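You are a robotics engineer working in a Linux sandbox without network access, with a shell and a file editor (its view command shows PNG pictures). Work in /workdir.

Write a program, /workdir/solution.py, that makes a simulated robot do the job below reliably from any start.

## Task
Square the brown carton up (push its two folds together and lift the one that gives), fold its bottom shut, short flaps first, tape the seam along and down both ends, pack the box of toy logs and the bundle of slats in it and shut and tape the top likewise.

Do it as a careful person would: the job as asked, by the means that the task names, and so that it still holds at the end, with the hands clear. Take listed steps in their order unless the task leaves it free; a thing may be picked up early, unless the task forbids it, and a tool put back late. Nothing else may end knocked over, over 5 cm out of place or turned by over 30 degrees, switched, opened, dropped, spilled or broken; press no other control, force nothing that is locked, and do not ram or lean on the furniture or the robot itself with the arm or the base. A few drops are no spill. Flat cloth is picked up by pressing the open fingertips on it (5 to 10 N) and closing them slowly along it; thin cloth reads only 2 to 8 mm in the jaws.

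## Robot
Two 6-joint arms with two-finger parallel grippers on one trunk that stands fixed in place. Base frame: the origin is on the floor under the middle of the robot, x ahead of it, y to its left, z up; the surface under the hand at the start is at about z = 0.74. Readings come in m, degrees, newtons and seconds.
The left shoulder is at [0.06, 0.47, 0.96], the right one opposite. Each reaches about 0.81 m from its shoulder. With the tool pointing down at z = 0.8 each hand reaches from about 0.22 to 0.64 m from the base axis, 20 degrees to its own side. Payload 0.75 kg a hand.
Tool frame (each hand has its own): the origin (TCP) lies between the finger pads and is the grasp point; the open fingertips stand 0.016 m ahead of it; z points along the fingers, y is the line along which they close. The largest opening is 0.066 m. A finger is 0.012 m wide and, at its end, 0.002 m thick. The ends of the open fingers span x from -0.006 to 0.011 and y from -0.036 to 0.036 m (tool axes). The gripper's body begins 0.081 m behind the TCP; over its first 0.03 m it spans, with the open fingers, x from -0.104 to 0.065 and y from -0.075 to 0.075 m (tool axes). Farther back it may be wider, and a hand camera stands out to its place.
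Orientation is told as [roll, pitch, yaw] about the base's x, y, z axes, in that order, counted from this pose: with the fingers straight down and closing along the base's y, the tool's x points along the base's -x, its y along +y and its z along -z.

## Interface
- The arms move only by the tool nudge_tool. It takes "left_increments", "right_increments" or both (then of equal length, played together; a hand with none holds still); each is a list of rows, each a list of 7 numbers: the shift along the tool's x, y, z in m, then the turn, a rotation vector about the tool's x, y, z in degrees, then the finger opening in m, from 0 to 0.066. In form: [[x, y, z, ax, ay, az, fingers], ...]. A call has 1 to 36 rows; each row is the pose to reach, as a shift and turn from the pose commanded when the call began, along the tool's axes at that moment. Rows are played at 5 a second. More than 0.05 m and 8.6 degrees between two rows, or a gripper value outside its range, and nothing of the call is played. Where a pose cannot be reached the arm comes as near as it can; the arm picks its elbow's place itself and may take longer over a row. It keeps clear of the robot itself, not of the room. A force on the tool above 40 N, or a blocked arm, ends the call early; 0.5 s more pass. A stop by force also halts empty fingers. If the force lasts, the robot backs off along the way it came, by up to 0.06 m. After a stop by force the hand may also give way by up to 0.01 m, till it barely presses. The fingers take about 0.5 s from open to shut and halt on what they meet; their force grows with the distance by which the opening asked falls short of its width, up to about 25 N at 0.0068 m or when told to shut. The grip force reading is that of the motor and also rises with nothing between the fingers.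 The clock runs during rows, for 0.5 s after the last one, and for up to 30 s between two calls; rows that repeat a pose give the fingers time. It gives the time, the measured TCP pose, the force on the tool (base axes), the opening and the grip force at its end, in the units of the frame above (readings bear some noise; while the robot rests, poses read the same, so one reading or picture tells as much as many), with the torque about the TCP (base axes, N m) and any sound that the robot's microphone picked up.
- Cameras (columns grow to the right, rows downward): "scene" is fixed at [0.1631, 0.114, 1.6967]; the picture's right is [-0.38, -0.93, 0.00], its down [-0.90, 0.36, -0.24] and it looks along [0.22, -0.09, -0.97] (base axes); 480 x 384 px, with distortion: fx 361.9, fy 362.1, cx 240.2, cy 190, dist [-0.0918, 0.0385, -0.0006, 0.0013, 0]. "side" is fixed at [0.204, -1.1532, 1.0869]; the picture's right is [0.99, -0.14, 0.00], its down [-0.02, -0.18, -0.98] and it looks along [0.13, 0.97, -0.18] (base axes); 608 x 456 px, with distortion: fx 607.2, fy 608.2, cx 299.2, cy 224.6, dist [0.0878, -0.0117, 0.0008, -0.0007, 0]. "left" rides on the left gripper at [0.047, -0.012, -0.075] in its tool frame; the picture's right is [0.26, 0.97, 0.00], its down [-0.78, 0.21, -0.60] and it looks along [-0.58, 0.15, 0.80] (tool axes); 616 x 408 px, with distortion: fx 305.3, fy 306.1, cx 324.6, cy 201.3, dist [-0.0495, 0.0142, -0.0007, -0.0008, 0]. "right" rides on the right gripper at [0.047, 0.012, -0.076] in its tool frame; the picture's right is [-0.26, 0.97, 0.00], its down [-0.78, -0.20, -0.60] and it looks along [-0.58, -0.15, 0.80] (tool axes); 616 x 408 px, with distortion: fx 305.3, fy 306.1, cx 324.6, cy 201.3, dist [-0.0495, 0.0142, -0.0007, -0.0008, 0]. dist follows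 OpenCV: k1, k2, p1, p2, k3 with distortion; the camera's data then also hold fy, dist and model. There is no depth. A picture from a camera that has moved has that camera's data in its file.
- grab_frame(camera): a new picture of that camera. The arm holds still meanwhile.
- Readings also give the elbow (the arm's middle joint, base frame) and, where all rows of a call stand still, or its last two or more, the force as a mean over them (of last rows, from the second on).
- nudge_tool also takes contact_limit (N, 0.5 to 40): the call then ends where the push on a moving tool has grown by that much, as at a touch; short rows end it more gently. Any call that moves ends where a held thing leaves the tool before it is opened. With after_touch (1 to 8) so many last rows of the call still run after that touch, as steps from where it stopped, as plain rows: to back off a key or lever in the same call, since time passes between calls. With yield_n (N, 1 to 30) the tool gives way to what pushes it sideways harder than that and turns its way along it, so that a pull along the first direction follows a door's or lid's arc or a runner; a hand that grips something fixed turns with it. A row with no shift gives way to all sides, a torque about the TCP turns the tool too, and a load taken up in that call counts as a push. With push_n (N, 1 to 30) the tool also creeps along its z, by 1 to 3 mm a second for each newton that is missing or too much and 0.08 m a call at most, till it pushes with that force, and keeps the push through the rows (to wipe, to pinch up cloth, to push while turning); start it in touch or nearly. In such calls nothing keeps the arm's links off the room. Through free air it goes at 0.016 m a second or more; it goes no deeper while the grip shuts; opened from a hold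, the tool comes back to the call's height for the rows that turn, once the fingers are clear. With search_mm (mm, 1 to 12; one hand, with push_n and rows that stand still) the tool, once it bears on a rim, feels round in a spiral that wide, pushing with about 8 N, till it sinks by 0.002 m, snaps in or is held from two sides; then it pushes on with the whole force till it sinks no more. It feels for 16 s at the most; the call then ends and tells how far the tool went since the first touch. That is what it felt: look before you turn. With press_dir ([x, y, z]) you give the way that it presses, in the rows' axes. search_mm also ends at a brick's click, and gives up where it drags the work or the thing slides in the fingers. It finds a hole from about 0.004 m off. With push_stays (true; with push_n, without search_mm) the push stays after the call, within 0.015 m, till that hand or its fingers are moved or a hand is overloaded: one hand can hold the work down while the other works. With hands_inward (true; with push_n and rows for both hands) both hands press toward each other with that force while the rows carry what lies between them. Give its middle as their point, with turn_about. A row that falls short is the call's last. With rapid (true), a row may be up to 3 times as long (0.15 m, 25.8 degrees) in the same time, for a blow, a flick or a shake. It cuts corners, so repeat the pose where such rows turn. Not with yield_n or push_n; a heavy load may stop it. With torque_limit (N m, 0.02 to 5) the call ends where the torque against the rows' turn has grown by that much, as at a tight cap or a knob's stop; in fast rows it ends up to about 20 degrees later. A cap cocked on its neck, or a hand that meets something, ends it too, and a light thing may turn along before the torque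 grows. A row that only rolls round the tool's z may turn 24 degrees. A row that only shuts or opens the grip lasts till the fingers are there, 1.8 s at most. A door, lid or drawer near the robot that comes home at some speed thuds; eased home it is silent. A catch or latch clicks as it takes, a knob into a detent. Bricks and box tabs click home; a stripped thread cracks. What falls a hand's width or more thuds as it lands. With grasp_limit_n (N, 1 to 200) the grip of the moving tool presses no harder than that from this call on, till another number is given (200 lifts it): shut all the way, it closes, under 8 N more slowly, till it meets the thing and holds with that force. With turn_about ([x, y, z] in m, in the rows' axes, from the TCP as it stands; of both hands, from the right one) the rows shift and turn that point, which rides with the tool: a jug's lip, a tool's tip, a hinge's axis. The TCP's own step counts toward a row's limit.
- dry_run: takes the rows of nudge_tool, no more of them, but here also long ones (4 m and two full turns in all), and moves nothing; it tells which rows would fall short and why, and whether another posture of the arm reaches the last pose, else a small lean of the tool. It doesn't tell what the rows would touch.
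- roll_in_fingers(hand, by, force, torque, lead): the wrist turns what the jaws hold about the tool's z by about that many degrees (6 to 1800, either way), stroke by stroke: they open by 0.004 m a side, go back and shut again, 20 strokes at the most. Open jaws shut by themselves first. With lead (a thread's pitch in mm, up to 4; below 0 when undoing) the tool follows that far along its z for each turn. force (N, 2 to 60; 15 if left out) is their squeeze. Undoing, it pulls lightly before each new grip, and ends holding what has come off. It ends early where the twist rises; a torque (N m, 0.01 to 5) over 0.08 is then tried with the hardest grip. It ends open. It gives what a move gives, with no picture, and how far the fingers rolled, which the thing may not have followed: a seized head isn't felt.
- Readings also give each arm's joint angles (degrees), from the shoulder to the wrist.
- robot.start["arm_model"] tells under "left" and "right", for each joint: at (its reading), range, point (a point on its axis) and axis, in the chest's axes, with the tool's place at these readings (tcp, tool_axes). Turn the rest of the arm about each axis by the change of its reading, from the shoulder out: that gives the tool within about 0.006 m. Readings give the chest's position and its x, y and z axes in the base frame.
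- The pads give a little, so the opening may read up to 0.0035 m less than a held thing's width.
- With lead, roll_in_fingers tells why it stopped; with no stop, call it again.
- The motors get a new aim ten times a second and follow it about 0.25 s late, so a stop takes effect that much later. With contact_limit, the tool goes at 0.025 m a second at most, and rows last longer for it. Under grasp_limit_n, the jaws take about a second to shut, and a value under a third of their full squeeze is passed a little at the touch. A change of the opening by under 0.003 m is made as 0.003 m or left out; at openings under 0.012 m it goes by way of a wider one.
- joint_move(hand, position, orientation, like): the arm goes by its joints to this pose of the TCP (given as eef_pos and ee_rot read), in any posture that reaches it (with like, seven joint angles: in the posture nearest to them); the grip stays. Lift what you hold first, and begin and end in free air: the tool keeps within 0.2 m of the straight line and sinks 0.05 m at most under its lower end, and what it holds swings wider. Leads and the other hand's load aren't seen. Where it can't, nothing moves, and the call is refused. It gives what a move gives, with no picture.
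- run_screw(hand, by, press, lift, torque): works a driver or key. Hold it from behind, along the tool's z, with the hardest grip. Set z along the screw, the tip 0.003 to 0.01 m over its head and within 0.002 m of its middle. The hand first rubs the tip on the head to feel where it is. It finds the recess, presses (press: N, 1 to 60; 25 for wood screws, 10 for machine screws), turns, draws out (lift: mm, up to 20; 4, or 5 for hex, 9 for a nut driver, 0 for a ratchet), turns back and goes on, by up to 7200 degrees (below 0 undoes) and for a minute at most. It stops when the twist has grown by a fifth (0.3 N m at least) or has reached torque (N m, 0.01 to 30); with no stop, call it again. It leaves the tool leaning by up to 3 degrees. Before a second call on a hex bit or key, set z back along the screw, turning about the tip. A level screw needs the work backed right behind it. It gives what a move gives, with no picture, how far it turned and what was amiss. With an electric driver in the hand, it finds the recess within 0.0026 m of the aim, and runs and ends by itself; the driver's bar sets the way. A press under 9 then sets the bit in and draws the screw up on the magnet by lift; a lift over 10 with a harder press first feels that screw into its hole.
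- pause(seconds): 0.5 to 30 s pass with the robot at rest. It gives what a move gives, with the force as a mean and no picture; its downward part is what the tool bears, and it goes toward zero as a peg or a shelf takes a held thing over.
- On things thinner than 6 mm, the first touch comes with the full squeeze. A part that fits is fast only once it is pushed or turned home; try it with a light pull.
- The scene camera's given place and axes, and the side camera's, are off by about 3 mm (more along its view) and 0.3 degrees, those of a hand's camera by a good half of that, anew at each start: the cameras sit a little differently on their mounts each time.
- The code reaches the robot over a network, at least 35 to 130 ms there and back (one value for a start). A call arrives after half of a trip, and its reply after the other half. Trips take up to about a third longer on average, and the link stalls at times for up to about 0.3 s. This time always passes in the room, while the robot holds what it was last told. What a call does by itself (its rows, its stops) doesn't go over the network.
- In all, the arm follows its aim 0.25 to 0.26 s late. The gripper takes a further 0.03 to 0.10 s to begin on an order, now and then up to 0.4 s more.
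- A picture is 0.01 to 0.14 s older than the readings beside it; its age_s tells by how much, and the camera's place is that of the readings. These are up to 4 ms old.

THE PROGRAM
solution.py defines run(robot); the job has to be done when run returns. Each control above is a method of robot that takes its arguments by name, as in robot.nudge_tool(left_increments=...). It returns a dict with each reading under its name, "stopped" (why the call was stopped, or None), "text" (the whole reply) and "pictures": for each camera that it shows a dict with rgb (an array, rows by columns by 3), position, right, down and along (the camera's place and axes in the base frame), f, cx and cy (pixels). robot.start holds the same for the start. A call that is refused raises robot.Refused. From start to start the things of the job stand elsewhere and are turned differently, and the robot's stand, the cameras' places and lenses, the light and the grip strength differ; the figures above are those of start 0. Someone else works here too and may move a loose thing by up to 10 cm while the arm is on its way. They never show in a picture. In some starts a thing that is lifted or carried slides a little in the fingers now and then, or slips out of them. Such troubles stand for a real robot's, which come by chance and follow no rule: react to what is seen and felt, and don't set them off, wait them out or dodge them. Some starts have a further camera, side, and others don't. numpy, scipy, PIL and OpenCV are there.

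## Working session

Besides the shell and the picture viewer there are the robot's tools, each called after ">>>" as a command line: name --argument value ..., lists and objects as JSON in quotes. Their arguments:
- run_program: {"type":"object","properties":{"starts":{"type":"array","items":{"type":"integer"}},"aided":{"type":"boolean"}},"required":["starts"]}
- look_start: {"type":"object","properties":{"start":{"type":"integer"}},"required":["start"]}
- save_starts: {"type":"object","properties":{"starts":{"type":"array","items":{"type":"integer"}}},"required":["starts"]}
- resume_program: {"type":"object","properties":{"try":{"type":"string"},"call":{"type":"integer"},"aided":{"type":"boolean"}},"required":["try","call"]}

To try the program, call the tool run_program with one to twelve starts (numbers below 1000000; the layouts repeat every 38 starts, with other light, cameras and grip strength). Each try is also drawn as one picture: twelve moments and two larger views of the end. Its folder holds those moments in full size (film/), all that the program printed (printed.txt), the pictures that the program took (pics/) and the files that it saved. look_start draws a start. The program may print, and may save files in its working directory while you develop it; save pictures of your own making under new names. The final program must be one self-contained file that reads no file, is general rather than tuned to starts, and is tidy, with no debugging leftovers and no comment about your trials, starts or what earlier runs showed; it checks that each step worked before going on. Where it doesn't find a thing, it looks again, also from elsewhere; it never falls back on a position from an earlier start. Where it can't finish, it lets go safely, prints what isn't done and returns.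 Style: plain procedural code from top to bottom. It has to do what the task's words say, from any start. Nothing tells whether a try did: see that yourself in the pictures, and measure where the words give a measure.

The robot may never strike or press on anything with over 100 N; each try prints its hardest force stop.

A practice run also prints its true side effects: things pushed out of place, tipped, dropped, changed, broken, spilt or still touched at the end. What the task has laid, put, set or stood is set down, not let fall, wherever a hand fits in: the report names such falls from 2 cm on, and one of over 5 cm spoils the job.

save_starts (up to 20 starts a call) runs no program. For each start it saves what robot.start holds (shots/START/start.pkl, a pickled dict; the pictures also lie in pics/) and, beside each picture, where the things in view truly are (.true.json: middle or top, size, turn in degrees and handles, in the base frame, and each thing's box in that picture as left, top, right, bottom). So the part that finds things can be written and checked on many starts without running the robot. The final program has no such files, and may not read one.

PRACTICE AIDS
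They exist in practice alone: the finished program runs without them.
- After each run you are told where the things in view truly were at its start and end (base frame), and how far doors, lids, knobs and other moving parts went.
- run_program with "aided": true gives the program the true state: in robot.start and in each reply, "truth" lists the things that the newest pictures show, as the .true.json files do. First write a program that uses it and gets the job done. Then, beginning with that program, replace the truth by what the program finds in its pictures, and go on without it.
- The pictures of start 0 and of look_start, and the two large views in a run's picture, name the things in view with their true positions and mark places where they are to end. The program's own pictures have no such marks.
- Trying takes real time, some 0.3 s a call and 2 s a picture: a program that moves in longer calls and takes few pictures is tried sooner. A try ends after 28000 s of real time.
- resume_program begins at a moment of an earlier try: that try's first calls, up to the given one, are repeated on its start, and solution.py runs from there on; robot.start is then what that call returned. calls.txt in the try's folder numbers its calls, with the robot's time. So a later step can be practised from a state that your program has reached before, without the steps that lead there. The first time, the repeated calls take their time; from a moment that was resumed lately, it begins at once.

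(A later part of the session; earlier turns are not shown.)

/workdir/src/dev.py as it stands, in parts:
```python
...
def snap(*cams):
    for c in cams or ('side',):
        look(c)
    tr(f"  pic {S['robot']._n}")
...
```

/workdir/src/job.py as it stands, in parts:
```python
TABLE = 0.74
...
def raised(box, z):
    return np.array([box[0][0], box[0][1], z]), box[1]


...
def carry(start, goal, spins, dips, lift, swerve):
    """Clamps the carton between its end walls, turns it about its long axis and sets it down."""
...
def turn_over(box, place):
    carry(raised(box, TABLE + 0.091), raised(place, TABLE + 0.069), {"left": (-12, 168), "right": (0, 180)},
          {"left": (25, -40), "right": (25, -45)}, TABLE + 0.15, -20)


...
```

```bash
cd /workdir && cat src/job.py
```

```text
TABLE = 0.74
TIP_FRONT, TIP_END, TIP_BACK = (np.array([x, 0, 0.016]) for x in (-0.001, 0.0045, 0.008))
ROLLER = np.array([0.2325, -0.0345, 0])
GUN_MIDDLE = np.array([0.094, 0.018, 0])
GUN_GRIP = (np.array([0.036, 0, -0.011]), aim(0, 55, 180))
GUN_UPRIGHT = np.array([[0, 0, 1.0], [0, 1, 0], [-1, 0, 0]])
WORK_HEADING = 128


def spot(box, along, across=0, height=0):
    """A point given in mm to the left of, behind and above the reference point of a carton (point, heading)."""
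    return box[0] + (level(box[1]) * along + level(box[1] - 90) * across + UP * height) / 1000


def inward(h, box):
    return box[1] + 90 - 90 * SIDE[h]


def from_end(h, box, along, across, height, opening=66, dip=45, part=TIP_BACK):
    """A hand that comes from its own end of the carton, its fingertips that many mm from the middle."""
    return at(spot(box, -SIDE[h] * along, across, height), aim(inward(h, box), dip), part, opening / 1000)


def raised(box, z):
    return np.array([box[0][0], box[0][1], z]), box[1]


def folding_pose(h, flat, wall, push, shift):
    """Where a hand holds its fold of the flat carton when the short walls have risen to the given angle."""
    sin, cos = np.sin(np.radians(wall)), np.cos(np.radians(wall))
    slide = np.interp(wall, [20, 75], [0, shift])
    if h == "left":
        dip = np.interp(wall, [10, 60, 90], [72, 64, 42])
        rise = np.interp(wall, [60, 90], [0, 26])
        return from_end(h, flat, 105 + 4 * sin - slide - push / 2 - rise * cos / sin, 0,
                        12 * np.cos(np.radians(dip)) + rise, 55, dip, TIP_FRONT)
    radius = np.interp(wall, [20, 60, 90], [140, 135, 125])
    return from_end(h, flat, 105 + 4 * sin + slide - push / 2 + radius * cos, 0, 4 + radius * sin, 55,
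                    np.interp(wall, [20, 90], [75, 55]), TIP_FRONT)


def shearing_pose(tube, wall, radius):
    sin, cos = np.sin(np.radians(wall)), np.cos(np.radians(wall))
    return from_end("right", tube, 105 + radius * cos + 8 * sin, 0, 4 + radius * sin - 8 * cos, 55,
                    np.interp(wall, [90, 130], [58, 75]), TIP_FRONT)


def square_up(flat):
    """Pushes the two folds together, lifts the right one and bends the creases over until they stay square."""
    shift = 45
    ready = {h: folding_pose(h, flat, 2, -30, shift) for h in HANDS}
    for h in HANDS:
        jump(h, shifted(ready[h], UP * 0.15), ready[h])
    both(lambda h: shifted(ready[h], UP * 0.02))
    both(lambda h: ready[h], step=0.005)
    for steps in ([(2, 0), (2, 20), (2, 30), (6, 30), (12, 30), (20, 25)], [(30, 15), (45, 8), (60, 4), (75, 0), (90, 0)]):
        both(lambda h: [folding_pose(h, flat, wall, push, shift) for wall, push in steps], step=0.005)
        watch("square")
    slid = (where("left", TIP_FRONT) - flat[0]) @ level(flat[1]) * 1000 - 109
    tube = (spot(flat, slid), flat[1])
    move(left=from_end("left", tube, 190, 0, 170, 66, 45), step=0.02)
    move(right=[shearing_pose(tube, wall, 131) for wall in (95, 105, 115, 125, 135, 138)], step=0.005)
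    watch("over")
    move(right=[shearing_pose(tube, *w) for w in ((130, 134), (110, 134), (100, 138), (90, 141), (80, 145))], step=0.006)
    move(right=from_end("right", tube, 190, 0, 190, 66, 50), step=0.02)
    return tube


def clamp_pose(h, box, spin, dip, gap):
    """A hand with both fingertips on its end wall, spun about the carton's long axis."""
    axes = turn(level(box[1]), spin) @ aim(inward(h, box), dip)
    return at(spot(box, -SIDE[h] * (109 + gap + 5.5 * abs(np.sin(np.radians(dip))))), axes, TIP_END, OPEN)


def carrying_path(h, start, goal, spins, dips, lift, swerve):
    """From the grip at the start up, round and down to the grip at the goal."""
    path = [clamp_pose(h, start, spins[0], dips[0], -12)]
    for t in np.linspace(0, 1, 13):
        box = (start[0] + (goal[0] - start[0]) * t, start[1] + (goal[1] - start[1]) * t + swerve * np.sin(np.pi * t))
        path.append(clamp_pose(h, raised(box, lift), np.interp(t, [0, 1], spins), np.interp(t, [0, 1], dips), -12))
    return path + [clamp_pose(h, goal, spins[1], dips[1], -12)]


def carry(start, goal, spins, dips, lift, swerve):
    """Clamps the carton between its end walls, turns it about its long axis and sets it down."""
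    ready = {h: clamp_pose(h, start, spins[h][0], dips[h][0], 25) for h in HANDS}
    path = {h: carrying_path(h, start, goal, spins[h], dips[h], lift, swerve) for h in HANDS}
    for h in HANDS:
        jump(h, shifted(ready[h], UP * 0.16), ready[h], *path[h])
    both(lambda h: ready[h], step=0.02)
    both(lambda h: path[h][0], step=0.005)
    watch("clamped")
    both(lambda h: path[h][1:8], step=0.012, swing=5)
    watch("half")
    both(lambda h: path[h][8:-1], step=0.012, swing=5)
    watch("turned")
    both(lambda h: path[h][-1], step=0.006)
    both(lambda h: clamp_pose(h, goal, spins[h][1], dips[h][1], 25), step=0.008)
    both(lambda h: shifted(clamp_pose(h, goal, spins[h][1], dips[h][1], 40), UP * 0.2), step=0.025)


def stand_up(tube, place):
    carry(raised(tube, TABLE + 0.089), (spot(place, 0, 15, 114), place[1]), {"left": (-45, 45), "right": (30, 120)},
          {"left": (32, 15), "right": (32, -38)}, TABLE + 0.18, -5)


def turn_over(box, place):
    carry(raised(box, TABLE + 0.091), raised(place, TABLE + 0.069), {"left": (-12, 168), "right": (0, 180)},
          {"left": (25, -40), "right": (25, -45)}, TABLE + 0.15, -20)


def astride(h, lid, finger, along, across, height, roll, opening, newtons=0, dip=45):
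    """A hand astride the long flap on its left, placed by its inner (-1) or outer (1) fingertip."""
    part = np.array([0.008 if finger < 0 else 0.002, finger * opening / 2000, 0.016])
    point = spot(lid, -SIDE[h] * along, -SIDE[h] * across, height)
    return pressing(at(point, aim(inward(h, lid), dip, roll), part, opening / 1000), newtons)


def fold_short_flaps(lid, depth):
    """Pushes each short flap in with two fingertips, which also keeps the carton square."""
    def path(*rows):
        return lambda h: [pressing(from_end(h, lid, along, 0, z, 56), newtons) for along, z, newtons in rows]
    for h in HANDS:
        jump(h, *path((170, 110, 0), (135, 50, 0))(h), astride(h, lid, -1, 89, 32, -10, 90, 66))
    both(path((135, 50, 0)), step=0.02)
    both(path((107, 50, 0), (87, 42, 0), (77, 24, 1), (77, 5, 4), (82, -depth, 7)), step=0.006)
    watch("short")
    both(path((82, 10, 0), (100, 35, 0), (135, 50, 0)), step=0.012)


def fold_long_flaps(lid):
    """One finger of each hand keeps a short flap down while the other rolls a long flap over it."""
    def path(finger, *rows):
        return lambda h: [astride(h, lid, finger, *row) for row in rows]
    both(path(-1, (135, 34, 50, 0, 66), (100, 34, 40, 0, 66), (86, 32, 24, 15, 66)), step=0.015)
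    both(path(-1, (86, 32, 5, 25, 66, 2), (89, 32, -10, 30, 66, 10), (89, 32, -10, 40, 66, 20)), step=0.006)
    watch("pressed")
    both(path(-1, (89, 32, -8, 55, 66, 22), (89, 32, -7, 65, 66, 22), (89, 32, -6, 75, 62, 22), (89, 32, -6, 90, 52, 22)),
         step=0.003, swing=3)
    watch("rolled")
    for h in HANDS[::-1]:
        move(**{h: path(1, (53, 33, 28, 90, 48, 9, 55), (55, 34, 27, 90, 48, 6, 65), (58, 34, 26, 90, 54, 6, 72),
                        (62, 35, 24, 90, 66, 6, 74))(h)}, step=0.004, swing=3)
        watch("out")
        move(**{h: astride(h, lid, 1, 62, 34, 2, 90, 66, 14, 74)}, step=0.005)
        watch("down")
    move(left=[astride("left", lid, 1, 62, 36, 45, 90, 66, 0, 74), astride("left", lid, 1, 70, 36, 75, 90, 66, 0, 65),
               from_end("left", lid, 70, 12, 75, dip=50), from_end("left", lid, 60, 12, 50, dip=50)], step=0.015)
    move(left=[from_end("left", lid, 58, 10, 25, dip=50), pressing(from_end("left", lid, 58, 3, 2, dip=50), 14)], step=0.006)
    move(right=[astride("right", lid, 1, 62, 34, 30, 90, 66, 0, 74), astride("right", lid, 1, 160, 32, 100, 90, 66, 0, 60)], step=0.015)
    watch("shut")


def gun_pose(lid, along, height, lean, across=0):
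    """The tool pose for the gun's roller at that place over the seam, its handle leaning ahead by lean degrees."""
    grip, axes = S["gun"]
    gun = turn(UP, lid[1] + 90) @ turn(X, lean) @ GUN_UPRIGHT
    return spot(lid, along, across, height) + gun @ (grip - ROLLER), gun @ axes


def handle_pose(gun, grip):
    return gun[0] + turn(UP, gun[1]) @ grip[0], turn(UP, gun[1]) @ grip[1]


def take_gun(gun):
    hold = handle_pose(gun, GUN_GRIP)
    move(right=(np.array([0.40, -0.42, 1.02]), None, OPEN))
    jump("right", shifted(hold, UP * 0.2), hold)
    move(right=[shifted(hold, UP * 0.08), hold], step=0.014)
    move(right=[(*hold, 0.0)] * 4)
    S["gun"] = GUN_GRIP
    S["load"]["right"] = GUN_GRIP[1].T @ (GUN_MIDDLE - GUN_GRIP[0])
    move(right=shifted(hold, UP * 0.10), step=0.012)
    move(right=shifted(hold, UP * 0.30), step=0.025)


def lay_gun_down(gun):
    hold = handle_pose(gun, S["gun"])
    jump("right", shifted(hold, UP * 0.25), hold)
    move(right=[shifted(hold, UP * 0.05)], step=0.02)
    move(right=shifted(hold, UP * 0.002), step=0.005)
    S["load"]["right"] = None
    move(right=[(*hold, OPEN)] * 3 + [shifted(hold, UP * 0.2)], step=0.02)


def side_hold(lid, height):
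    return at(spot(lid, 35, 56, height), aim(lid[1] + 132, 50), TIP_BACK, 0.0)


def tape_seam(lid):
    """Rolls tape up the right end, along the seam and down the left end, and cuts it there."""
    def roll(*rows, **options):
        move(right=[gun_pose(lid, *row) for row in rows], **{"step": 0.005, "swing": 3, **options})
        watch("roll", lid)
    jump("right", *[gun_pose(lid, *w) for w in ((-175, 60, -25), (-145, -50, -48), (-110, 10, -25), (100, 0, -10), (102, -44, 56))])
    S["gun"] = gun_in_hand()
    roll((-160, 10, -40), (-145, -50, -48), step=0.015, swing=4)
    S["gun"] = gun_in_hand()
    roll((-108, -50, -48))
    roll((-108, -15, -48))
    roll((-108, 5, -45), (-108, 17, -35))
    roll((-102, 4, -20), (-85, -2, -10))
    roll((-5, -2, -10))
    move(left=[from_end("left", lid, 60, 0, 30), from_end("left", lid, 80, 30, 40, 0), side_hold(lid, 40)], step=0.012, swing=5)
    move(left=side_hold(lid, -20), step=0.006)
    roll((90, -2, -10))
    roll((106, 0, 0), (116, -2, 10))
    roll((114, -8, 25), (108, -8, 56))
    roll((102, -10, 56))
    roll((102, -44, 56))
    roll((103, -44, 45))
    roll((105, -44, 28))
    roll((135, -40, 22), (140, 50, 15), step=0.01)
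    move(right=[gun_pose(lid, 60, 80, 0), gun_pose(lid, -170, 90, -20)], step=0.025)
    move(left=[side_hold(lid, 40), from_end("left", lid, 170, 0, 120, 66, 50)], step=0.02)


def splay_flaps(lid):
    """Bends the two long flaps outwards, so that a hand fits between them."""
    def pose(h, angle, radius=56):
        sin, cos = np.sin(np.radians(angle)), np.cos(np.radians(angle))
        return from_end(h, lid, 0, -SIDE[h] * (72 + radius * sin - 5 * cos), radius * cos + 4 * sin, 0, 56, TIP_END)
    for h in HANDS:
        jump(h, from_end(h, lid, 150, -SIDE[h] * 50, 150, 0, 56), pose(h, -20, 110), pose(h, 60))
    both(lambda h: [from_end(h, lid, 0, -SIDE[h] * 50, z, 0, 56, TIP_END) for z in (110, 54)], step=0.015)
    both(lambda h: [pose(h, angle) for angle in (0, 15, 30, 45, 60)], step=0.005)
    watch("splay")
    both(lambda h: [pose(h, angle) for angle in (45, 30, 15, 0)], step=0.01)
    both(lambda h: [from_end(h, lid, along, -SIDE[h] * 60, z, 0, 56, TIP_END) for along, z in ((0, 110), (190, 160))], step=0.02)


def pack(name, box, floor):
    """Takes one of the goods from the table and sets it down in the middle of the carton."""
    (point, heading), (_, width, height) = find_goods(name), GOODS[name]
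    top = np.array([point[0], point[1], TABLE + height])
    way_in = [from_end("left", raised(box, TABLE), along, 0, z, 0, dip, TIP_END) for along, z, dip in
              ((110, 250, 55), (8, 225, 56), (8, 150, 65), (8, 105, 73), (8, (floor - TABLE + height) * 1000 - 17, 75))]
    holds = [at(top - UP * 0.017 - level(heading + flip) * 0.008, aim(heading + flip, 75), TIP_END) for flip in (0, 180)]
    holds = [hold for hold in holds if posture("left", [shifted(hold, UP * 0.08), hold]) is not None]
    hold = min(holds, key=lambda hold: gap(hold, way_in[-1])[1])
    lifted = (hold[0] + UP * 0.12 - 0.05 * unit(hold[0] - shoulder("left")), hold[1])
    move(left=(S["cmd"]["left"][0], None, OPEN))
    jump("left", lifted, hold, lifted, *way_in)
    move(left=shifted(hold, UP * 0.05), step=0.02)
    move(left=hold, step=0.008)
    move(left=[(*hold, 0.0)] * 4)
    move(left=[shifted(hold, UP * 0.05), lifted, *way_in[:2]], step=0.02, swing=6)
    watch("over box")
    move(left=way_in[2:4], step=0.012, swing=3)
    watch("entering")
    move(left=shifted(way_in[-1], -UP * 0.003), step=0.006)
    watch("in box")
    loose = min(width + 0.016, OPEN)
    move(left=[(*way_in[-1][:2], loose)] * 3 + [(*pose[:2], loose) for pose in way_in[-2::-1]], step=0.016, swing=4)
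    watch("packed")


GOODS = {"box of toy logs": (0.125, 0.052, 0.042), "bundle of slats": (0.15, 0.032, 0.03)}


def close_side(box, top):
    lid = raised(box, top)
    fold_short_flaps(lid, 12 if top > 0.87 else 3)
    fold_long_flaps(lid)
    gun = find_gun()
    take_gun(gun)
    tape_seam(raised(find_carton("shut", box), top + 0.002))
    lay_gun_down(gun)
```

```bash
cd /workdir && cat src/dev.py && cat exp/f1.py && cat exp/f7.py && cat tools/build.py && cat tools/fake.py
```

```text
import json as _js, pickle as _pk, base64 as _b64, copy as _copy, traceback as _tb
np.set_printoptions(precision=4, suppress=True, linewidth=200)
_LOG = []
_OUT = open('log.txt', 'w')
def print(*a, end='\n'):
    _OUT.write(' '.join(map(str, a)) + end); _OUT.flush()
TRUTH = {}
def mm(v): return np.round(np.asarray(v) * 1000).astype(int)
class _Proxy:
    def __init__(s, robot, n0):
        s._r = robot; s._n = n0; s.start = robot.start; s.Refused = robot.Refused; s._pend = None
        s._truth(robot.start)
    def _truth(s, r):
        if 'truth' in r:
            TRUTH['_new'] = [t['name'] for t in r['truth']]
            for t in r['truth']: TRUTH[t['name']] = t
    def _snap(s):
        if _LOG: _LOG[-1]['S'] = _copy.deepcopy({k: v for k, v in S.items() if k != 'robot' and not k.startswith('_')})
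    def _flush(s):
        if s._pend is None: return
        n, name, kw, r = s._pend; s._pend = None
        o = f"#{n} t{r['time_s']:.0f}"
        for h in HANDS:
            if h + '_increments' in kw or kw.get('hand') == h or name == 'pause':
                p = S['at'][h][0]
                o += f" | {h[0]} {mm(p)} e{mm(p-S['cmd'][h][0])} a{gap(S['at'][h],S['cmd'][h])[1]:.1f} F{np.round(r[h+'_ft_force']).astype(int)} w{r[h+'_gripper_width']*1000:.1f}"
        known = ('time_s', 'left_', 'right_', 'chest', 'left joints', 'right joints', 'stops so far')
        ex = [l for l in r['text'].split('\n') if not l.startswith(known)]
        print(o.replace('  ', ' ').replace('[ ', '['), *ex)
    def __getattr__(s, name):
        def f(**kw):
            s._snap(); s._flush()
            s._n += 1
            r = getattr(s._r, name)(**kw)
            s._truth(r)
            for c, pc in r.get('pictures', {}).items():
                cv2.imwrite(f'p{s._n:04d}_{c}.png', pc['rgb'][..., ::-1])
                _js.dump({k: (np.asarray(v).tolist()) for k, v in pc.items() if k != 'rgb'}, open(f'p{s._n:04d}_{c}.json', 'w'))
            _LOG.append(dict(n=s._n, name=name, kw=kw, reply={k: v for k, v in r.items() if k not in ('pictures',)}))
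            if 'time_s' in r: s._pend = (s._n, name, kw, r)
            return r
        return f
def say(*a):
    S['robot']._flush(); print(*a)
def tr(tag=''):
    o = tag + ' '
    sh = {'front': 'F', 'back': 'B', 'left': 'L', 'right': 'R', 'bottom': 'b', 'top': 't', 'wall': 'w', 'flap': ''}
    for n in sorted(TRUTH.get('_new', []), key=lambda n: n.split()[-2:][::-1] + n.split()[2:3]):
        t = TRUTH[n]
        if 'now' in t and n.startswith('brown'): o += ''.join(sh[w] for w in n.split()[2:]) + f"={t[chr(110)+chr(111)+chr(119)]:g} "
    for n in ('brown carton', 'red tape gun'):
        if n in TRUTH.get('_new', []):
            t = TRUTH[n]; o += f"| {n[-6:]} {t['centre']} y{t['yaw']} t{t['tilt']} "
    say(o)
def snap(*cams):
    for c in cams or ('side',):
        look(c)
    tr(f"  pic {S['robot']._n}")
def run(robot):
    px = _Proxy(robot, _RESUME[0] if _RESUME else 0)
    try:
        if _RESUME:
            S.update(_pk.loads(_b64.b64decode(_RESUME[1]))); S['robot'] = px
        else:
            begin(px)
        start(); experiment()
    except Exception:
        px._flush(); print(_tb.format_exc())
    finally:
        px._snap(); px._flush()
        _pk.dump(_LOG, open('log.pkl', 'wb'))
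OFFS = {2: ([0.08,0.19,-0.11,0.01,-0.07,2.12], [1.21,0.06,0.32,-4.25,-0.16,-0.96]),
        4: ([-1.57,-0.16,0.01,4.88,-0.73,-1.43], [-0.9,0.17,-0.2,1.37,0.14,2.24]),
        23: ([-0.01,-0.15,0.35,1.36,-0.97,1.38], [0.68,0.05,0.16,-3.13,1.49,-1.79])}
def known(s):
    for h, o in zip(HANDS, OFFS[s]): set_offsets(h, np.array(o))
CAM={'left':(np.array([0.047,-0.012,-0.075]),unit([-0.58,0.15,0.80])),'right':(np.array([0.047,0.012,-0.076]),unit([-0.58,-0.15,0.80]))}
def view(h,target,R,dist,*g):
    o,a=CAM[h]; return (np.array(target)-R@(o+a*dist),R,*g)
def ang(tag=''):
    o=''
    for n in sorted(TRUTH['_new'],key=lambda n:n.split()[-2:][::-1]):
        if n.endswith('flap') or n.endswith('left wall'): o+=' '+''.join(w[0] for w in n.split()[2:4])+'=%.0f'%TRUTH[n]['now']
    return o
def watch(tag,lid=None):
    if not WATCH: return
    look(WATCH); 
    if lid is None: tr(f"  pic {S['robot']._n} {tag}")
    else:
        t=TRUTH['red tape gun']; hp=np.array(t['handles'][0]); R=S['at']['right'][1]@S['gun'][1].T
        d=R.T@(np.array(t['centre'])-hp); pry=heading_of(d)-10.8; piv=np.degrees(np.arctan2(d[2],d[0]))
        G=R@turn(UP,pry)@turn(Y,-piv); c,yaw=lid; f=lambda p:mm([(p-c)@level(yaw),(p-c)@level(yaw-90),(p-c)[2]])
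        lean=np.degrees(np.arctan2(-G[:,0]@level(yaw),-G[2,0]))
        tr(f"  pic {S['robot']._n} roller {f(hp+G@ROLLER)} read {f(S['at']['right'][0]+R@(ROLLER-S['gun'][0]))} lean {lean:.0f} pry {pry:.0f} piv {piv:.0f}")
WATCH='scene'
def tr(tag=''):
    if not TRUTH: return
    o=tag+ang()
    for k,v in ((' lt=-0',''),(' rt=-0',''),(' lt=0',''),(' rt=0',''),(' ft=0',''),(' bt=0',''),(' ft=-0',''),(' bt=-0',''),(' lb=90',''),(' rb=90',''),(' fb=90',''),(' bb=90','')): o=o.replace(k,v)
    c=carton()
    if c: o+=f" | C{mm(c[0])} y{c[1]:.0f}"
    say(o)
def carton():
    N=TRUTH.get('_new',[]); g=lambda n,k='centre':np.array(TRUTH[n][k],float)
    if 'brown carton' in N and 'brown carton back wall' in N:
        c=(g('brown carton')+g('brown carton back wall'))/2
        ax=[g(n,'axis') for n in N if n.endswith('flap') and ('front' in n or 'back' in n)]
        if ax: return c,heading_of(ax[0])%180
    if 'brown carton left wall' in N and 'brown carton right wall' in N:
        a,b=g('brown carton left wall'),g('brown carton right wall'); return (a+b)/2,heading_of(a-b)%180
def find_carton(state,box):
    look('scene'); tr('  find '+state); c=carton()
    return (np.array([c[0][0],c[0][1],TABLE]),c[1]) if c else box
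def find_flat():
    look('scene'); t=TRUTH['brown carton']; return np.array([*t['centre'][:2],TABLE]),t['yaw']+180
def find_goods(name):
    look('scene'); t=TRUTH[name]; return np.array(t['centre']),t['yaw']
def find_gun():
    look('scene'); t=TRUTH['red tape gun']; return np.array(t['handles'][0]),t['yaw']
def gun_in_hand():
    look('scene'); t=TRUTH['red tape gun']; p,Rt=S['at']['right']; R=Rt@S['gun'][1].T; hp=np.array(t['handles'][0])
    d=R.T@(np.array(t['centre'])-hp); pry=heading_of(d)-10.8; piv=np.degrees(np.arctan2(d[2],d[0]))
    if 'red tape gun' not in TRUTH['_new'] or abs(pry)>30: say('  gun unseen'); return S['gun']
    G=R@turn(UP,pry)@turn(Y,-piv); say('  gun pry %.1f piv %.1f'%(pry,piv),mm(G.T@(p-hp))); return G.T@(p-hp),G.T@Rt
def start():
    S.setdefault('load',{h:None for h in HANDS}); S.setdefault('push',{h:np.zeros(3) for h in HANDS})

def inspect(lid):
    for h in HANDS:
        R=aim(inward(h,lid),35); pose=view(h,spot(lid,-SIDE[h]*109,0,-25),R,0.17)
        jump(h,pose); look(h)
def experiment():
    known(2)
    place=(np.array([0.365,-0.13,TABLE]),WORK_HEADING)
    tube=square_up(find_flat())
    stand_up(find_carton('tube',tube),place)
    close_side(find_carton('up',place),0.902)
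def experiment():
    global WATCH
    WATCH='side'
    lid=(np.array([0.357,-0.135,0.904]),128)
    tape_seam(lid)
    lay_gun_down((np.array([0.362,-0.382,0.769]),0))
    inspect(lid)
import sys,pickle,base64,glob,os
# build.py exp.py [try call]
src=''.join(open(f).read() for f in open('src/parts').read().split())
res='None'
if len(sys.argv)>2:
    d=glob.glob(f'runs/{int(sys.argv[2]):03d}_*')[0] if sys.argv[2].isdigit() else 'runs/'+sys.argv[2]
    L=pickle.load(open(d+'/log.pkl','rb'))
    n=int(sys.argv[3]) if len(sys.argv)>3 else L[-1]['n']
    e=[x for x in L if x['n']==n][0]
    res=repr((n,base64.b64encode(pickle.dumps(e['S'])).decode()))
    open('.resume','w').write(os.path.basename(d)[:3])
    print('resume',os.path.basename(d),n)
open('solution.py','w').write(src+f'_RESUME={res}\n'+open('src/dev.py').read()+open(sys.argv[1]).read())
compile(open('solution.py').read(),'solution.py','exec')
import sys,os,pickle,numpy as np
from scipy.spatial.transform import Rotation as Rot
src=open('solution.py').read(); st=pickle.load(open(f'shots/{sys.argv[1] if len(sys.argv)>1 else 2}/start.pkl','rb'))
os.makedirs('/tmp/fake',exist_ok=True); os.chdir('/tmp/fake'); G={}; exec(compile(src,'solution.py','exec'),G); S=G['S']
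class F:
    Refused=Exception; start=st; t=0; rng={}
    def rep(s,**new):
        r=dict(time_s=s.t,stopped=None,text='')
        for h in G['HANDS']:
            if h in new:
                q=new[h][0]; q=q+G['sag'](h,q); w=new[h][1]
                s.rng.setdefault(h,[]).append(q)
            else: q=S['joints'][h]; w=S['width'][h]
            p,R=G['forward'](h,q)
            r.update({h+'_eef_pos':p,h+'_ee_rot':Rot.from_matrix(R@G['TOOL_DOWN']).as_euler('xyz',degrees=True),h+'_joint angles':np.insert(q,2,0),h+'_ft_force':np.zeros(3),h+'_moment':np.zeros(3),h+'_gripper_width':w,h+'_grasp_force':0})
        return r
    def nudge_tool(s,**k):
        new={}
        for h in G['HANDS']:
            if h+'_increments' in k:
                p,R=S['sent'][h]; q=S['joints'][h]; last=np.zeros(7); rows=np.array(k[h+'_increments'])
                for r in rows:
                    if np.linalg.norm(r[:3]-last[:3])>0.05 or (Rot.from_rotvec(last[3:6],degrees=True).inv()*Rot.from_rotvec(r[3:6],degrees=True)).magnitude()>np.radians(8.6): print('ROW TOO LONG',h,r-last)
                    last=r; n=G['inverse'](h,p+R@r[:3],R@Rot.from_rotvec(r[3:6],degrees=True).as_matrix(),q)
                    if np.abs(n-q).max()>25: print('FAST JOINT',h,S['robot']._n,np.round(q),np.round(n))
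                    q=n
                new[h]=(q,r[6])
        s.t+=0.2*len(rows)+0.6; return s.rep(**new)
    def joint_move(s,hand,position,orientation,like):
        s.t+=2; return s.rep(**{hand:(G['inverse'](hand,np.array(position),Rot.from_euler('xyz',orientation,degrees=True).as_matrix()@G['TOOL_DOWN'],np.delete(like,2)),S['width'][hand])})
    def pause(s,seconds): s.t+=seconds; return s.rep()
    def grab_frame(s,camera): return dict(pictures={camera:st['pictures'].get(camera,st['pictures']['scene'])})
if G['_RESUME']:
    import glob; G['TRUTH']['_new']=[]
    for d in glob.glob('/workdir/runs/%s_*'%open('/workdir/.resume').read()):
        for e in pickle.load(open(d+'/log.pkl','rb')):
            if e['n']<=G['_RESUME'][0]:
                for t in e['reply'].get('truth',[]): G['TRUTH'][t['name']]=t
f=F(); G['run'](f); t=open('log.txt').read()
print('fake time %.0f'%f.t, t[t.index('Traceback'):][-700:] if 'Traceback' in t else 'ok')
for h,q in f.rng.items(): print(h,np.min(q,0).round(),np.max(q,0).round())
```

```bash
cd /workdir && cat tools/plan.py && cat tools/srch5.py && cat tools/srch6.py && cat tools/lay.py && cat tools/show.py && cat tools/geo.py && cat src/parts && ls runs | tail -8 && ls runs/051_start2 | head -40 && tail -30 runs/051_start2/log.txt
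```

```text
"""offline reach and clearance check of the job's phases"""
import sys,pickle,numpy as np
sys.path.insert(0,'/workdir/tools')
from lay import layout
from scipy.spatial.transform import Rotation as Rot
np.set_printoptions(precision=3,suppress=True,linewidth=200)
G={}
exec(open('/workdir/src/core.py').read()+open('/workdir/src/job.py').read(),G); S=G['S']; globals().update({k:v for k,v in G.items() if k[0]!='_'})
st=pickle.load(open('/workdir/shots/2/start.pkl','rb'))
BODY=np.array([[x,y,z] for x in(-.03,.03) for y in(-.075,0,.075) for z in(-.081,-.14)]+[[x,y,z] for x in(-.104,) for y in(-.021,.021) for z in(-.081,-.12)]+[[.065,y,z] for y in(-.025,.025) for z in(-.075,-.11)]+[[x,y,-.2] for x in(-.035,.035) for y in(-.035,.035)])
class F:
    Refused=Exception; start=st
    def __init__(s): s.reset()
    def reset(s): s.t=0; s.q={h:[] for h in HANDS}; s.msg=[]; s.n=0
    def rep(s,**new):
        r=dict(time_s=s.t,stopped=None,text='')
        for h in HANDS:
            q,w=new.get(h,(S['joints'][h],S['width'][h]))
            p,R=forward(h,q)
            r.update({h+'_eef_pos':p,h+'_ee_rot':Rot.from_matrix(R@TOOL_DOWN).as_euler('xyz',degrees=True),h+'_joint angles':np.insert(q,2,0),h+'_ft_force':np.zeros(3),h+'_moment':np.zeros(3),h+'_gripper_width':w,h+'_grasp_force':0})
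        return r
    def joint_move(s,hand,position,orientation,like):
        q=np.delete(like,2); d=q-S['goal'][hand]; s.t+=2; s.n+=1
        if np.abs(d).max()>100: s.msg.append(f'jump {hand[0]} {d.round().astype(int)}')
        return s.rep(**{hand:(q,S['width'][hand])})
    def pause(s,seconds): s.t+=seconds; return s.rep()
f=F()
def play(rows,**o):
    new={}
    for h,r in rows.items():
        q0=S['goal'][h]; big=0
        for row in r: f.q[h].append(row[0]); big=max(big,np.abs(row[0]-q0).max()); q0=row[0]
        if big>22: f.msg.append(f'fast {h[0]} {big:.0f}')
        S['goal'][h],S['lead'][h],S['sent'][h],S['grip'][h],S['push'][h]=r[-1]; S['cmd'][h]=forward(h,S['goal'][h]); new[h]=(r[-1][0],r[-1][3])
    f.t+=0.2*len(r)+0.65*(len(r)//36+1); f.n+=len(r)//36+1
    return note(f.rep(**new))
G['play']=play; G['watch']=lambda *a:None
def pivoted(a=-13.5):
    g,R=GUN_GRIP; return g,turn(Y,a)@R
G['gun_in_hand']=pivoted
def phase(name,fn,*a,obst=None,quiet=False):
    f.reset(); err=''
    try: out=fn(*a)
    except G['Unfinished'] as e: err=' FAIL '+str(e); out=None
    o=f'{name:9s} t{f.t:3.0f}'
    res={}
    for h in HANDS:
        if not f.q[h]: continue
        q=np.array(f.q[h]); P=[forward(h,x) for x in q]
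        span=max(np.linalg.norm(p-HAND*R[:,2]-shoulder(h)) for p,R in P)
        pts=np.concatenate([p+BODY@R.T for p,R in P])
        m=np.minimum(q-JOINT_LOW,JOINT_HIGH-q).min(0)
        o+=f' | {h[0]} span{span*1000:.0f} room{m[[1,3,4,5]].round().astype(int)} q5min{np.abs(q[:,4]).min():.0f} z{pts[:,2].min()*1000:.0f}'
        deck=pts[pts[:,0]<0.185]
        if len(deck): o+=f' deck{(deck[:,2].min()-0.83)*1000:.0f}'
        for n,fn2 in (obst or {}).items():
            d=fn2(pts).min()
            if d<0.02: o+=f' {n}{d*1000:.0f}'
    if not quiet or err: print(o,*f.msg,err)
    return out
def boxdist(c,yaw,size):
    R=turn(UP,yaw); return lambda p:(np.abs((p-c)@R)-np.array(size)/2).max(1)
def obstacles(T,xl=None):
    o={}
    for n,k in (('box of toy logs','LOGS'),('bundle of slats','SLATS')):
        if n in T: o[k]=boxdist(np.array(T[n]['centre']),T[n]['yaw'],T[n]['size'])
    if 'red tape gun' in T:
        t=T['red tape gun']; c=np.array(t['handles'][0])+turn(UP,t['yaw'])@[0.128,0.025,0]
        o['ROLL']=lambda p:np.maximum(np.linalg.norm((p-c)[:,:2],axis=1)-0.053,p[:,2]-0.798)
    if xl: o['LEAF']=lambda p:np.where((p[:,2]<1.01)&(p[:,1]>-0.36)&(p[:,1]<0.2),(xl+0.6*(p[:,2]-0.74)-p[:,0])*0.86,1)
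    return o
def restart():
    begin(f)
if __name__=='__main__':
    cx,cy,yaw=map(float,sys.argv[1:4]); xl=float(sys.argv[4]); T=layout(2); ob=obstacles(T,xl)
    restart(); t=T['brown carton']; flat=(np.array([*t['centre'][:2],0.74]),t['yaw']+180)
    gun=(np.array(T['red tape gun']['handles'][0]),0); place=(np.array([cx,cy,0.74]),yaw)
    tube=phase('square',square_up,flat,obst=ob)
    phase('stand',stand_up,tube,place,obst=ob)
    for top in (0.902,0.83):
        lid=raised(place,top)
        phase('short',fold_short_flaps,lid,12,obst=ob); phase('long',fold_long_flaps,lid,obst=ob); phase('take',take_gun,gun); phase('tape',tape_seam,lid,obst=ob); phase('lay',lay_gun_down,gun)
        if top>0.9:
            phase('turn',turn_over,place,place,obst=ob); phase('splay',splay_flaps,raised(place,0.83),obst=ob)
            G['find_goods']=lambda n:(np.array(T[n]['centre']),T[n]['yaw'])
            phase('logs',pack,'box of toy logs',place,0.748); phase('slats',pack,'bundle of slats',place,0.79)
import sys,itertools; sys.path.insert(0,'/workdir/tools')
from plan import *
restart()
def evalu(h,poses,ob):
    q=inverse(h,*poses[0][:2],np.zeros(6)); best=None
    if q is None: return None
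    for st in (q,wrap(q*[1,1,1,1,-1,1]+[0,0,0,180,0,180])):
        way=follow(h,st,poses) if within(h,st) else None
        if way is None: continue
        room=np.minimum(way-JOINT_LOW,JOINT_HIGH-way).min(); q5=np.abs(way[:,4]).min()
        P=[forward(h,x) for x in way]; pts=np.concatenate([p+BODY@R.T for p,R in P])
        deck=np.maximum(pts[:,0]-0.175,pts[:,2]-0.83).min()*1000; z=(pts[:,2].min()-0.74)*1000
        span=606-1000*max(np.linalg.norm(p-HAND*R[:,2]-shoulder(h)) for p,R in P)
        o=min(f(pts).min() for f in ob.values())*1000
        r=(round(min(room*1.5,q5*2,deck,z,span,o)),dict(room=round(room),q5=round(q5),deck=round(deck),z=round(z),span=round(span),ob=round(o)))
        if best is None or r[0]>best[0]: best=r
    return best
if __name__=='__main__':
  T=layout(2); ob=obstacles(T,0.6)
  a=(np.array([0.36,-0.132,0.74]),128); b=(np.array([0.385,-0.125,0.74]),130)
  for sign,dz,sw in itertools.product((1,-1),(0,-20),(0,-15)):
    o=f'sign {sign} dz {dz} sw {sw}'
    for h in HANDS:
        res=[]
        for s0,d0,d1 in itertools.product((0,180),(20,35,50),(25,38,50)):
            k=1 if s0==0 else -1; spins=(s0,s0+180*sign); dips=(d0*k,-d1*k)
            st=raised(a,0.856+dz/1000); go=raised(b,0.786-dz/1000)
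            ready=clamp_pose(h,st,spins[0],dips[0],25)
            end=clamp_pose(h,go,spins[1],dips[1],30)
            r=evalu(h,[ready]+G['carrying_path'](h,st,go,spins,dips,0.90,sw)+[end],ob)
            if r: res.append((r[0],s0,d0,d1,r[1]))
        res.sort(key=lambda r:-r[0]); o+=f'\n   {h[0]} {res[:2]}'
    print(o)
from srch5 import *
T=layout(9); ob=obstacles(T,0.6)
B=lambda x,y,z,a:(np.array([x,y,z]),a)
cases=[(B(.36,-.132,.836,128),B(.385,-.125,.806,130)),(B(.41,-.13,.836,128),B(.41,-.125,.806,130))]
for sw,lift in ((-15,.90),(-15,.93),(-25,.92)):
    o=f'sw {sw} lift {lift}'
    for h in HANDS:
        res=[]
        for s0,d0,d1 in itertools.product((160,170,180,190,200),(35,42,50),(35,42,50)):
            spins=(s0,s0-180); dips=(-d0,d1); worst=None
            for st,go in cases:
                ready=clamp_pose(h,st,spins[0],dips[0],25); end=clamp_pose(h,go,spins[1],dips[1],30)
                r=evalu(h,[shifted(ready,UP*.12),ready]+G['carrying_path'](h,st,go,spins,dips,lift,sw)+[end,shifted(end,UP*.12)],ob)
                if not r: worst=None; break
                if worst is None or r[0]<worst[0]: worst=r
            if worst: res.append((worst[0],s0,d0,d1,*worst[1].values()))
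        res.sort(key=lambda r:-r[0]); o+=f'\n   {h[0]} {res[:4]}'
    print(o)
import json,glob,numpy as np
def layout(s):
    T={}
    for f in glob.glob(f'/workdir/shots/{s}/pics/*.true.json'):
        t=json.load(open(f))
        for x in (t if isinstance(t,list) else t['things']): T[x['name']]=x
    return T
if __name__=='__main__':
    for s in range(38):
        T=layout(s); f=lambda n:'%4d %4d %4d'%(T[n]['centre'][0]*1000,T[n]['centre'][1]*1000,T[n]['yaw']) if n in T else ' '*14
        print('%2d'%s,'|'.join(f(n) for n in ('brown carton','box of toy logs','bundle of slats','red tape gun','carton leaflet')),[n for n in T if not n.startswith(('brown','box of toy','bundle of sl','red tape','carton leaf'))])
import sys,glob,os
sys.path.insert(0,os.path.dirname(__file__))
from mont import mont
# show.py run [cols scale] [first last] [cam]
d=glob.glob(f'runs/{int(sys.argv[1]):03d}_*')[0]
cols=int(sys.argv[2]) if len(sys.argv)>2 else 3; sc=float(sys.argv[3]) if len(sys.argv)>3 else 0.8
a,b=(int(sys.argv[4]),int(sys.argv[5])) if len(sys.argv)>5 else (0,99999)
cam=sys.argv[6] if len(sys.argv)>6 else '*'
fs=[f for f in sorted(glob.glob(d+f'/p[0-9]*_{cam}.png')) if a<=int(os.path.basename(f)[1:5])<=b]
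crop=tuple(map(int,sys.argv[7].split(','))) if len(sys.argv)>7 else None
mont(fs,'v/a.png',cols,sc,[os.path.basename(f)[1:-4] for f in fs],crop)
import numpy as np, cv2, json, pickle
from PIL import Image
def load(png):
    p=json.load(open(png[:-4]+'.json')); p['rgb']=np.array(Image.open(png).convert('RGB')); return p
def project(p,P):
    P=np.asarray(P,float); d=P-np.array(p['position'])
    x=d@np.array(p['right']);y=d@np.array(p['down']);z=d@np.array(p['along'])
    zz=np.where(z>1e-3,z,np.nan)
    x=x/zz;y=y/zz
    k1,k2,p1,p2,k3=p.get('dist',[0]*5)
    r2=x*x+y*y; k=1+k1*r2+k2*r2**2+k3*r2**3
    xd=x*k+2*p1*x*y+p2*(r2+2*x*x); yd=y*k+p1*(r2+2*y*y)+2*p2*x*y
    return np.stack([p['f']*xd+p['cx'],p.get('fy',p['f'])*yd+p['cy']],-1)
def ray(p,uv):
    uv=np.asarray(uv,float).reshape(-1,1,2)
    K=np.array([[p['f'],0,p['cx']],[0,p.get('fy',p['f']),p['cy']],[0,0,1]])
    n=cv2.undistortPoints(uv,K,np.array(p.get('dist',[0]*5),float)).reshape(-1,2)
    return n[:,:1]*np.array(p['right'])+n[:,1:]*np.array(p['down'])+np.array(p['along'])
def onplane(p,uv,z):
    r=ray(p,uv); o=np.array(p['position']); return o+r*((z-o[2])/r[:,2:])
def ortho(p,z=0.745,x0=0.1,x1=0.9,y0=-0.7,y1=0.45,res=0.002,grid=True):
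    xs=np.arange(x1,x0,-res); ys=np.arange(y1,y0,-res)
    X,Y=np.meshgrid(xs,ys,indexing='ij')
    uv=project(p,np.stack([X,Y,np.full_like(X,z)],-1)).astype(np.float32)
    uv=np.nan_to_num(uv,nan=-1)
    im=cv2.remap(p['rgb'],uv[...,0],uv[...,1],cv2.INTER_CUBIC)
    if grid:
        for x in np.arange(np.ceil(x0*10)/10,x1,0.1):
            for y in np.arange(np.ceil(y0*10)/10,y1,0.1):
                cv2.drawMarker(im,(int(round((y1-y)/res)),int(round((x1-x)/res))),(255,255,0) if abs(y)>1e-6 else (0,255,255),cv2.MARKER_CROSS,5)
    return im
def truecam(d,n,cam):
    import glob
    if str(d).isdigit(): d=glob.glob(f'runs/{int(d):03d}_*')[0]
    p=load(f'{d}/p{n:04d}_{cam}.png')
    if cam in ('left','right'):
        S=[x for x in pickle.load(open(d+'/log.pkl','rb')) if x['n']==n][0]['S']
        (p0,r0),(p1,r1)=S['read'][cam],S['at'][cam]; M=r1@r0.T
        p['position']=p1+M@(np.array(p['position'])-p0)
        for k in ('right','down','along'): p[k]=M@np.array(p[k])
    return p
def gridview(p,z,x0,x1,y0,y1,res,step=0.02):
    im=ortho(p,z,x0,x1,y0,y1,res,False); im=(255*(im/255.)**0.65).astype(np.uint8)
    for x in np.arange(np.ceil(x0/step)*step,x1,step):
        for y in np.arange(np.ceil(y0/step)*step,y1,step):
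            cv2.circle(im,(int(round((y1-y)/res)),int(round((x1-x)/res))),1,(0,255,255),-1)
        cv2.putText(im,'%d'%round(x*1000),(0,int((x1-x)/res)+4),0,0.4,(255,255,0))
    for y in np.arange(np.ceil(y0/step)*step,y1,step): cv2.putText(im,'%d'%round(y*1000),(int((y1-y)/res)-14,10),0,0.35,(255,255,0))
    return im
src/core.py src/job.py
044_start2
045_start2
046_start2
047_start2
048_start2
049_start2
050_start2
051_start2
calls.txt
film
film.png
log.pkl
log.txt
p0061_scene.json
p0061_scene.png
p0063_side.json
p0063_side.png
p0064_scene.json
p0064_scene.png
p0066_side.json
p0066_side.png
p0068_side.json
p0068_side.png
p0070_side.json
p0070_side.png
p0072_side.json
p0072_side.png
p0074_side.json
p0074_side.png
p0078_side.json
p0078_side.png
p0080_side.json
p0080_side.png
p0082_side.json
p0082_side.png
p0084_side.json
p0084_side.png
p0086_side.json
p0086_side.png
p0088_side.json
p0088_side.png
p0090_side.json
p0090_side.png
p0092_side.json
p0092_side.png
p0100_left.json
p0100_left.png
p0102_right.json
#71 t137 | r [459 -254 1103] e[-1 0 14] a2.1 F[8 2 6] w21.8 heard: rip
  pic 72 roller [-80  -1  14] read [-82   6  13] lean -11 pry -0 piv 2 bt=-1 lw=91 | C[ 357 -135  856] y128
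#73 t141 | r [410 -192 1103] e[-1 -1 14] a2.5 F[5 1 3] w21.8 heard: rip, rip, rip
  pic 74 roller [ 3 -1 15] read [-2  7 13] lean -12 pry -2 piv 2 bt=-1 lw=91 | C[ 357 -135  856] y128
#75 t145 | l [380 -68 961] e[0 1 0] a0.2 F[-10 11 -1] w0.0
#76 t148 | l [383 -71 922] e[3 -2 20] a2.1 F[2 1 19] w0.0
#77 t152 | r [353 -115 1102] e[1 1 13] a2.4 F[-2 -7 1] w21.8 heard: rip, rip, rip
  pic 78 roller [99  0 14] read [95  8 13] lean -13 pry -1 piv 2 bt=-1 lw=91 | C[ 356 -136  856] y128
#79 t157 | r [294 -41 1100] e[0 1 -3] a0.1 F[-2 -11 -9] w22.1
  pic 80 roller [124  -4  -4] read [117   0  -5] lean 8 pry -2 piv 1 bt=-1 lw=91 | C[ 356 -136  856] y128
#81 t164 | r [202  71 1031] e[-4 1 -2] a1.2 F[0 -18 -8] w22.3
  pic 82 roller [123  -7 -19] read [114  -2 -13] lean 53 pry -3 piv 1 bt=-1 lw=91 | C[ 356 -136  856] y128
#83 t166 | r [206  65 1033] e[-6 3 2] a2.0 F[-4 25 -3] w22.9
  pic 84 roller [124  -4 -24] read [108   0 -12] lean 50 pry -6 piv 1 bt=-1 lw=91 | C[ 357 -136  856] y128
#85 t168 | r [207 65 987] e[-5 2 -2] a2.0 F[-2 -4 -1] w23.0 heard: rip
  pic 86 roller [123  -4 -72] read [107   1 -58] lean 50 pry -6 piv 1 bt=-1 lw=91 | C[ 358 -136  856] y129
#87 t171 | r [229  39 1021] e[-3 2 3] a1.5 F[-2 20 -3] w23.0
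  pic 88 roller [125  -4 -61] read [107   0 -52] lean 38 pry -6 piv 1 bt=-1 lw=91 | C[ 358 -136  856] y129
#89 t173 | r [252  7 1048] e[-6 3 7] a2.0 F[-2 16 0] w23.0
  pic 90 roller [137  -3 -52] read [116   2 -47] lean 22 pry -6 piv 1 bt=-1 lw=91 | C[ 358 -136  856] y128
#91 t176 | r [268  -9 1155] e[0 0 1] a0.3 F[0  1 -10] w22.7 heard: snap
  pic 92 roller [158   1  49] read [140   1  51] lean 10 pry -5 piv -0 bt=-1 lw=91 | C[ 358 -136  856] y128
#93 t181 | r [532 -346 1163] e[0 -1 -3] a0.3 F[-12  0 -11] w21.8
#94 t185 | l [251  2 1042] e[1 0 1] a0.4 F[4 -10  2] w66.1
#95 t189 | r [400 -376 1009] e[3 2 -3] a0.6 F[9 5 -3] w21.8
#96 t191 | r [397 -377 813] e[-1 1 1] a0.3 F[-4 -2 1] w21.8
#97 t194 | r [397 -378 763] e[-1 0 -1] a0.4 F[-5 0 4] w21.8
#98 t197 | r [397 -377 961] e[0 1 0] a0.7 F[0 -1 -5] w66.1
#99 t199 | l [232  1 883] e[1 -4 11] a1.7 F[0 -2 3] w66.1
#101 t202 | r [461 -291 878] e[-1 0 6] a0.7 F[-12  0  1] w66.1
```

View /workdir/start0/pics/000_scene.png

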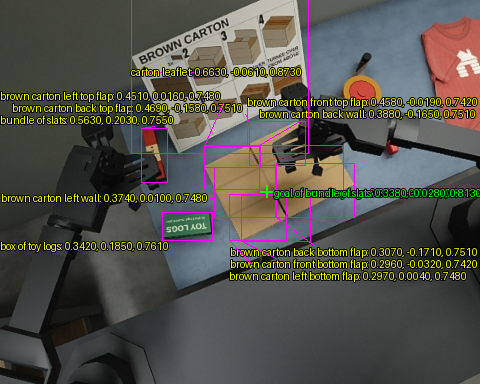

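```bash
cd /workdir && python3 - <<'E'
import re
s=open('src/job.py').read()
old=s[s.index('def turn_over'):s.index('def astride')]
new='''def turn_over(box, place):
    carry(raised(box, TABLE + 0.096), raised(place, TABLE + 0.066), {"left": (180, 0), "right": (170, -10)},
          {"left": (-50, 35), "right": (-50, 50)}, TABLE + 0.17, -20)


'''
open('src/job.py','w').write(s.replace(old,new))
E
cat > exp/g1.py <<'E'
def experiment():
    global WATCH
    WATCH='side'
    box=(np.array([0.357,-0.135,TABLE]),128)
    turn_over(box,(np.array([0.385,-0.125,TABLE]),130))
    snap('scene','side')
E
python3 tools/build.py exp/g1.py 51 98 && python3 tools/fake.py
```

```text
resume 051_start2 98
FAST JOINT left 106 [ 64.  19. 109.  15. -12.  -2.] [ 66.  19. 107.  43. -10. -32.]
FAST JOINT left 106 [ 66.  19. 107.  43. -10. -32.] [ 67.  21. 105.  72. -12. -62.]
fake time 29 ok
left [  59.    4.   95.   -5.  -61. -118.] [ 72.  37. 116. 159. -15.  90.]
right [   5.   21.   63.   44.   67. -138.] [ 17.  43. 102.  84.  98.  57.]
```

>>> resume_program --try "051_start2" --call 98 --aided true

```text
start 2: the program ran to its end; ended at 229 s after 14 calls; force stops 0; side effects: none; picture: runs/052_start2/film.png
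truly, at the start (base frame, m): brown carton middle [0.437, -0.01, 0.742], turned -90.0 degrees; box of toy logs middle [0.446, 0.238, 0.761], turned 2.0 degrees; brown carton inside top [0.397, -0.01, 0.813], turned -90.0 degrees; bundle of slats middle [0.542, 0.18, 0.755], turned 0.0 degrees; brown carton front bottom flap middle [0.356, -0.01, 0.742], turned to 0.0 degrees (shut 90.0, open 0.0); brown carton left bottom flap middle [0.36, 0.025, 0.748], turned to 0.0 degrees (shut 90.0, open 0.0); brown carton back bottom flap middle [0.356, -0.15, 0.751], turned to 0.0 degrees (shut 90.0, open 0.0); brown carton left wall middle [0.437, 0.025, 0.748], turned to 2.0 degrees (shut 90.0, open 0.0); brown carton back wall middle [0.437, -0.15, 0.751], turned to 178.0 degrees (shut 90.0, open 0.0); brown carton left top flap middle [0.514, 0.025, 0.748], turned to 0.0 degrees (shut 90.0, open 0.0); brown carton front top flap middle [0.518, -0.01, 0.742], turned to 0.0 degrees (shut 90.0, open 0.0); brown carton back top flap middle [0.518, -0.15, 0.751], turned to 0.0 degrees (shut 90.0, open 0.0); red tape gun middle [0.456, -0.364, 0.769], turned 0.0 degrees; carton leaflet middle [0.741, -0.08, 0.873], turned -90.0 degrees
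truly, at the end (base frame, m): brown carton middle [0.368, -0.141, 0.856], turned -51.0 degrees; box of toy logs middle [0.446, 0.238, 0.761], turned 2.0 degrees; brown carton inside top [0.424, -0.095, 0.896], turned -51.0 degrees; bundle of slats middle [0.542, 0.18, 0.755], turned 0.0 degrees; brown carton right bottom flap middle [0.467, -0.15, 0.898], turned to 89.8 degrees (shut 90.0, open 0.0); brown carton left bottom flap middle [0.378, -0.039, 0.898], turned to 89.8 degrees (shut 90.0, open 0.0); brown carton left wall middle [0.355, -0.012, 0.856], turned to 90.9 degrees (shut 90.0, open 0.0); brown carton right wall middle [0.491, -0.177, 0.856], turned to 90.9 degrees (shut 90.0, open 0.0); brown carton front bottom flap middle [0.396, -0.118, 0.902], turned to 90.1 degrees (shut 90.0, open 0.0); brown carton back bottom flap middle [0.45, -0.071, 0.902], turned to 90.1 degrees (shut 90.0, open 0.0); brown carton left top flap middle [0.356, -0.012, 0.779], turned to 0.8 degrees (shut 90.0, open 0.0); brown carton back wall middle [0.478, -0.048, 0.856], turned to 89.1 degrees (shut 90.0, open 0.0); red tape gun middle [0.458, -0.361, 0.769], turned -1.0 degrees; brown carton front top flap middle [0.368, -0.141, 0.775], turned to -1.1 degrees (shut 90.0, open 0.0); brown carton back top flap middle [0.478, -0.048, 0.775], turned to 0.5 degrees (shut 90.0, open 0.0); carton leaflet middle [0.741, -0.08, 0.873], turned -90.0 degrees
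truly, parts that move: brown carton front bottom flap turns from 90 (shut) to 0 (open) degrees: 0 at the start, 0 to 90.3 on the way, 90.1 at the end; brown carton left bottom flap turns from 90 (shut) to 0 (open) degrees: 0 at the start, 0 to 90 on the way, 89.8 at the end; brown carton back bottom flap turns from 90 (shut) to 0 (open) degrees: 0 at the start, 0 to 90.3 on the way, 90.1 at the end; brown carton left wall turns from 90 (shut) to 0 (open) degrees: 2 at the start, 2 to 91.1 on the way, 90.9 at the end; brown carton back wall turns from 90 (shut) to 0 (open) degrees: 178 at the start, 88.9 to 178 on the way, 89.1 at the end; brown carton left top flap turns from 90 (shut) to 0 (open) degrees: 0 at the start, 0 to 0.8 on the way, 0.8 at the end; brown carton front top flap turns from 90 (shut) to 0 (open) degrees: 0 at the start, -1.4 to 2.6 on the way, -1.1 at the end; brown carton back top flap turns from 90 (shut) to 0 (open) degrees: 0 at the start, -1.2 to 1.5 on the way, 0.5 at the end
```

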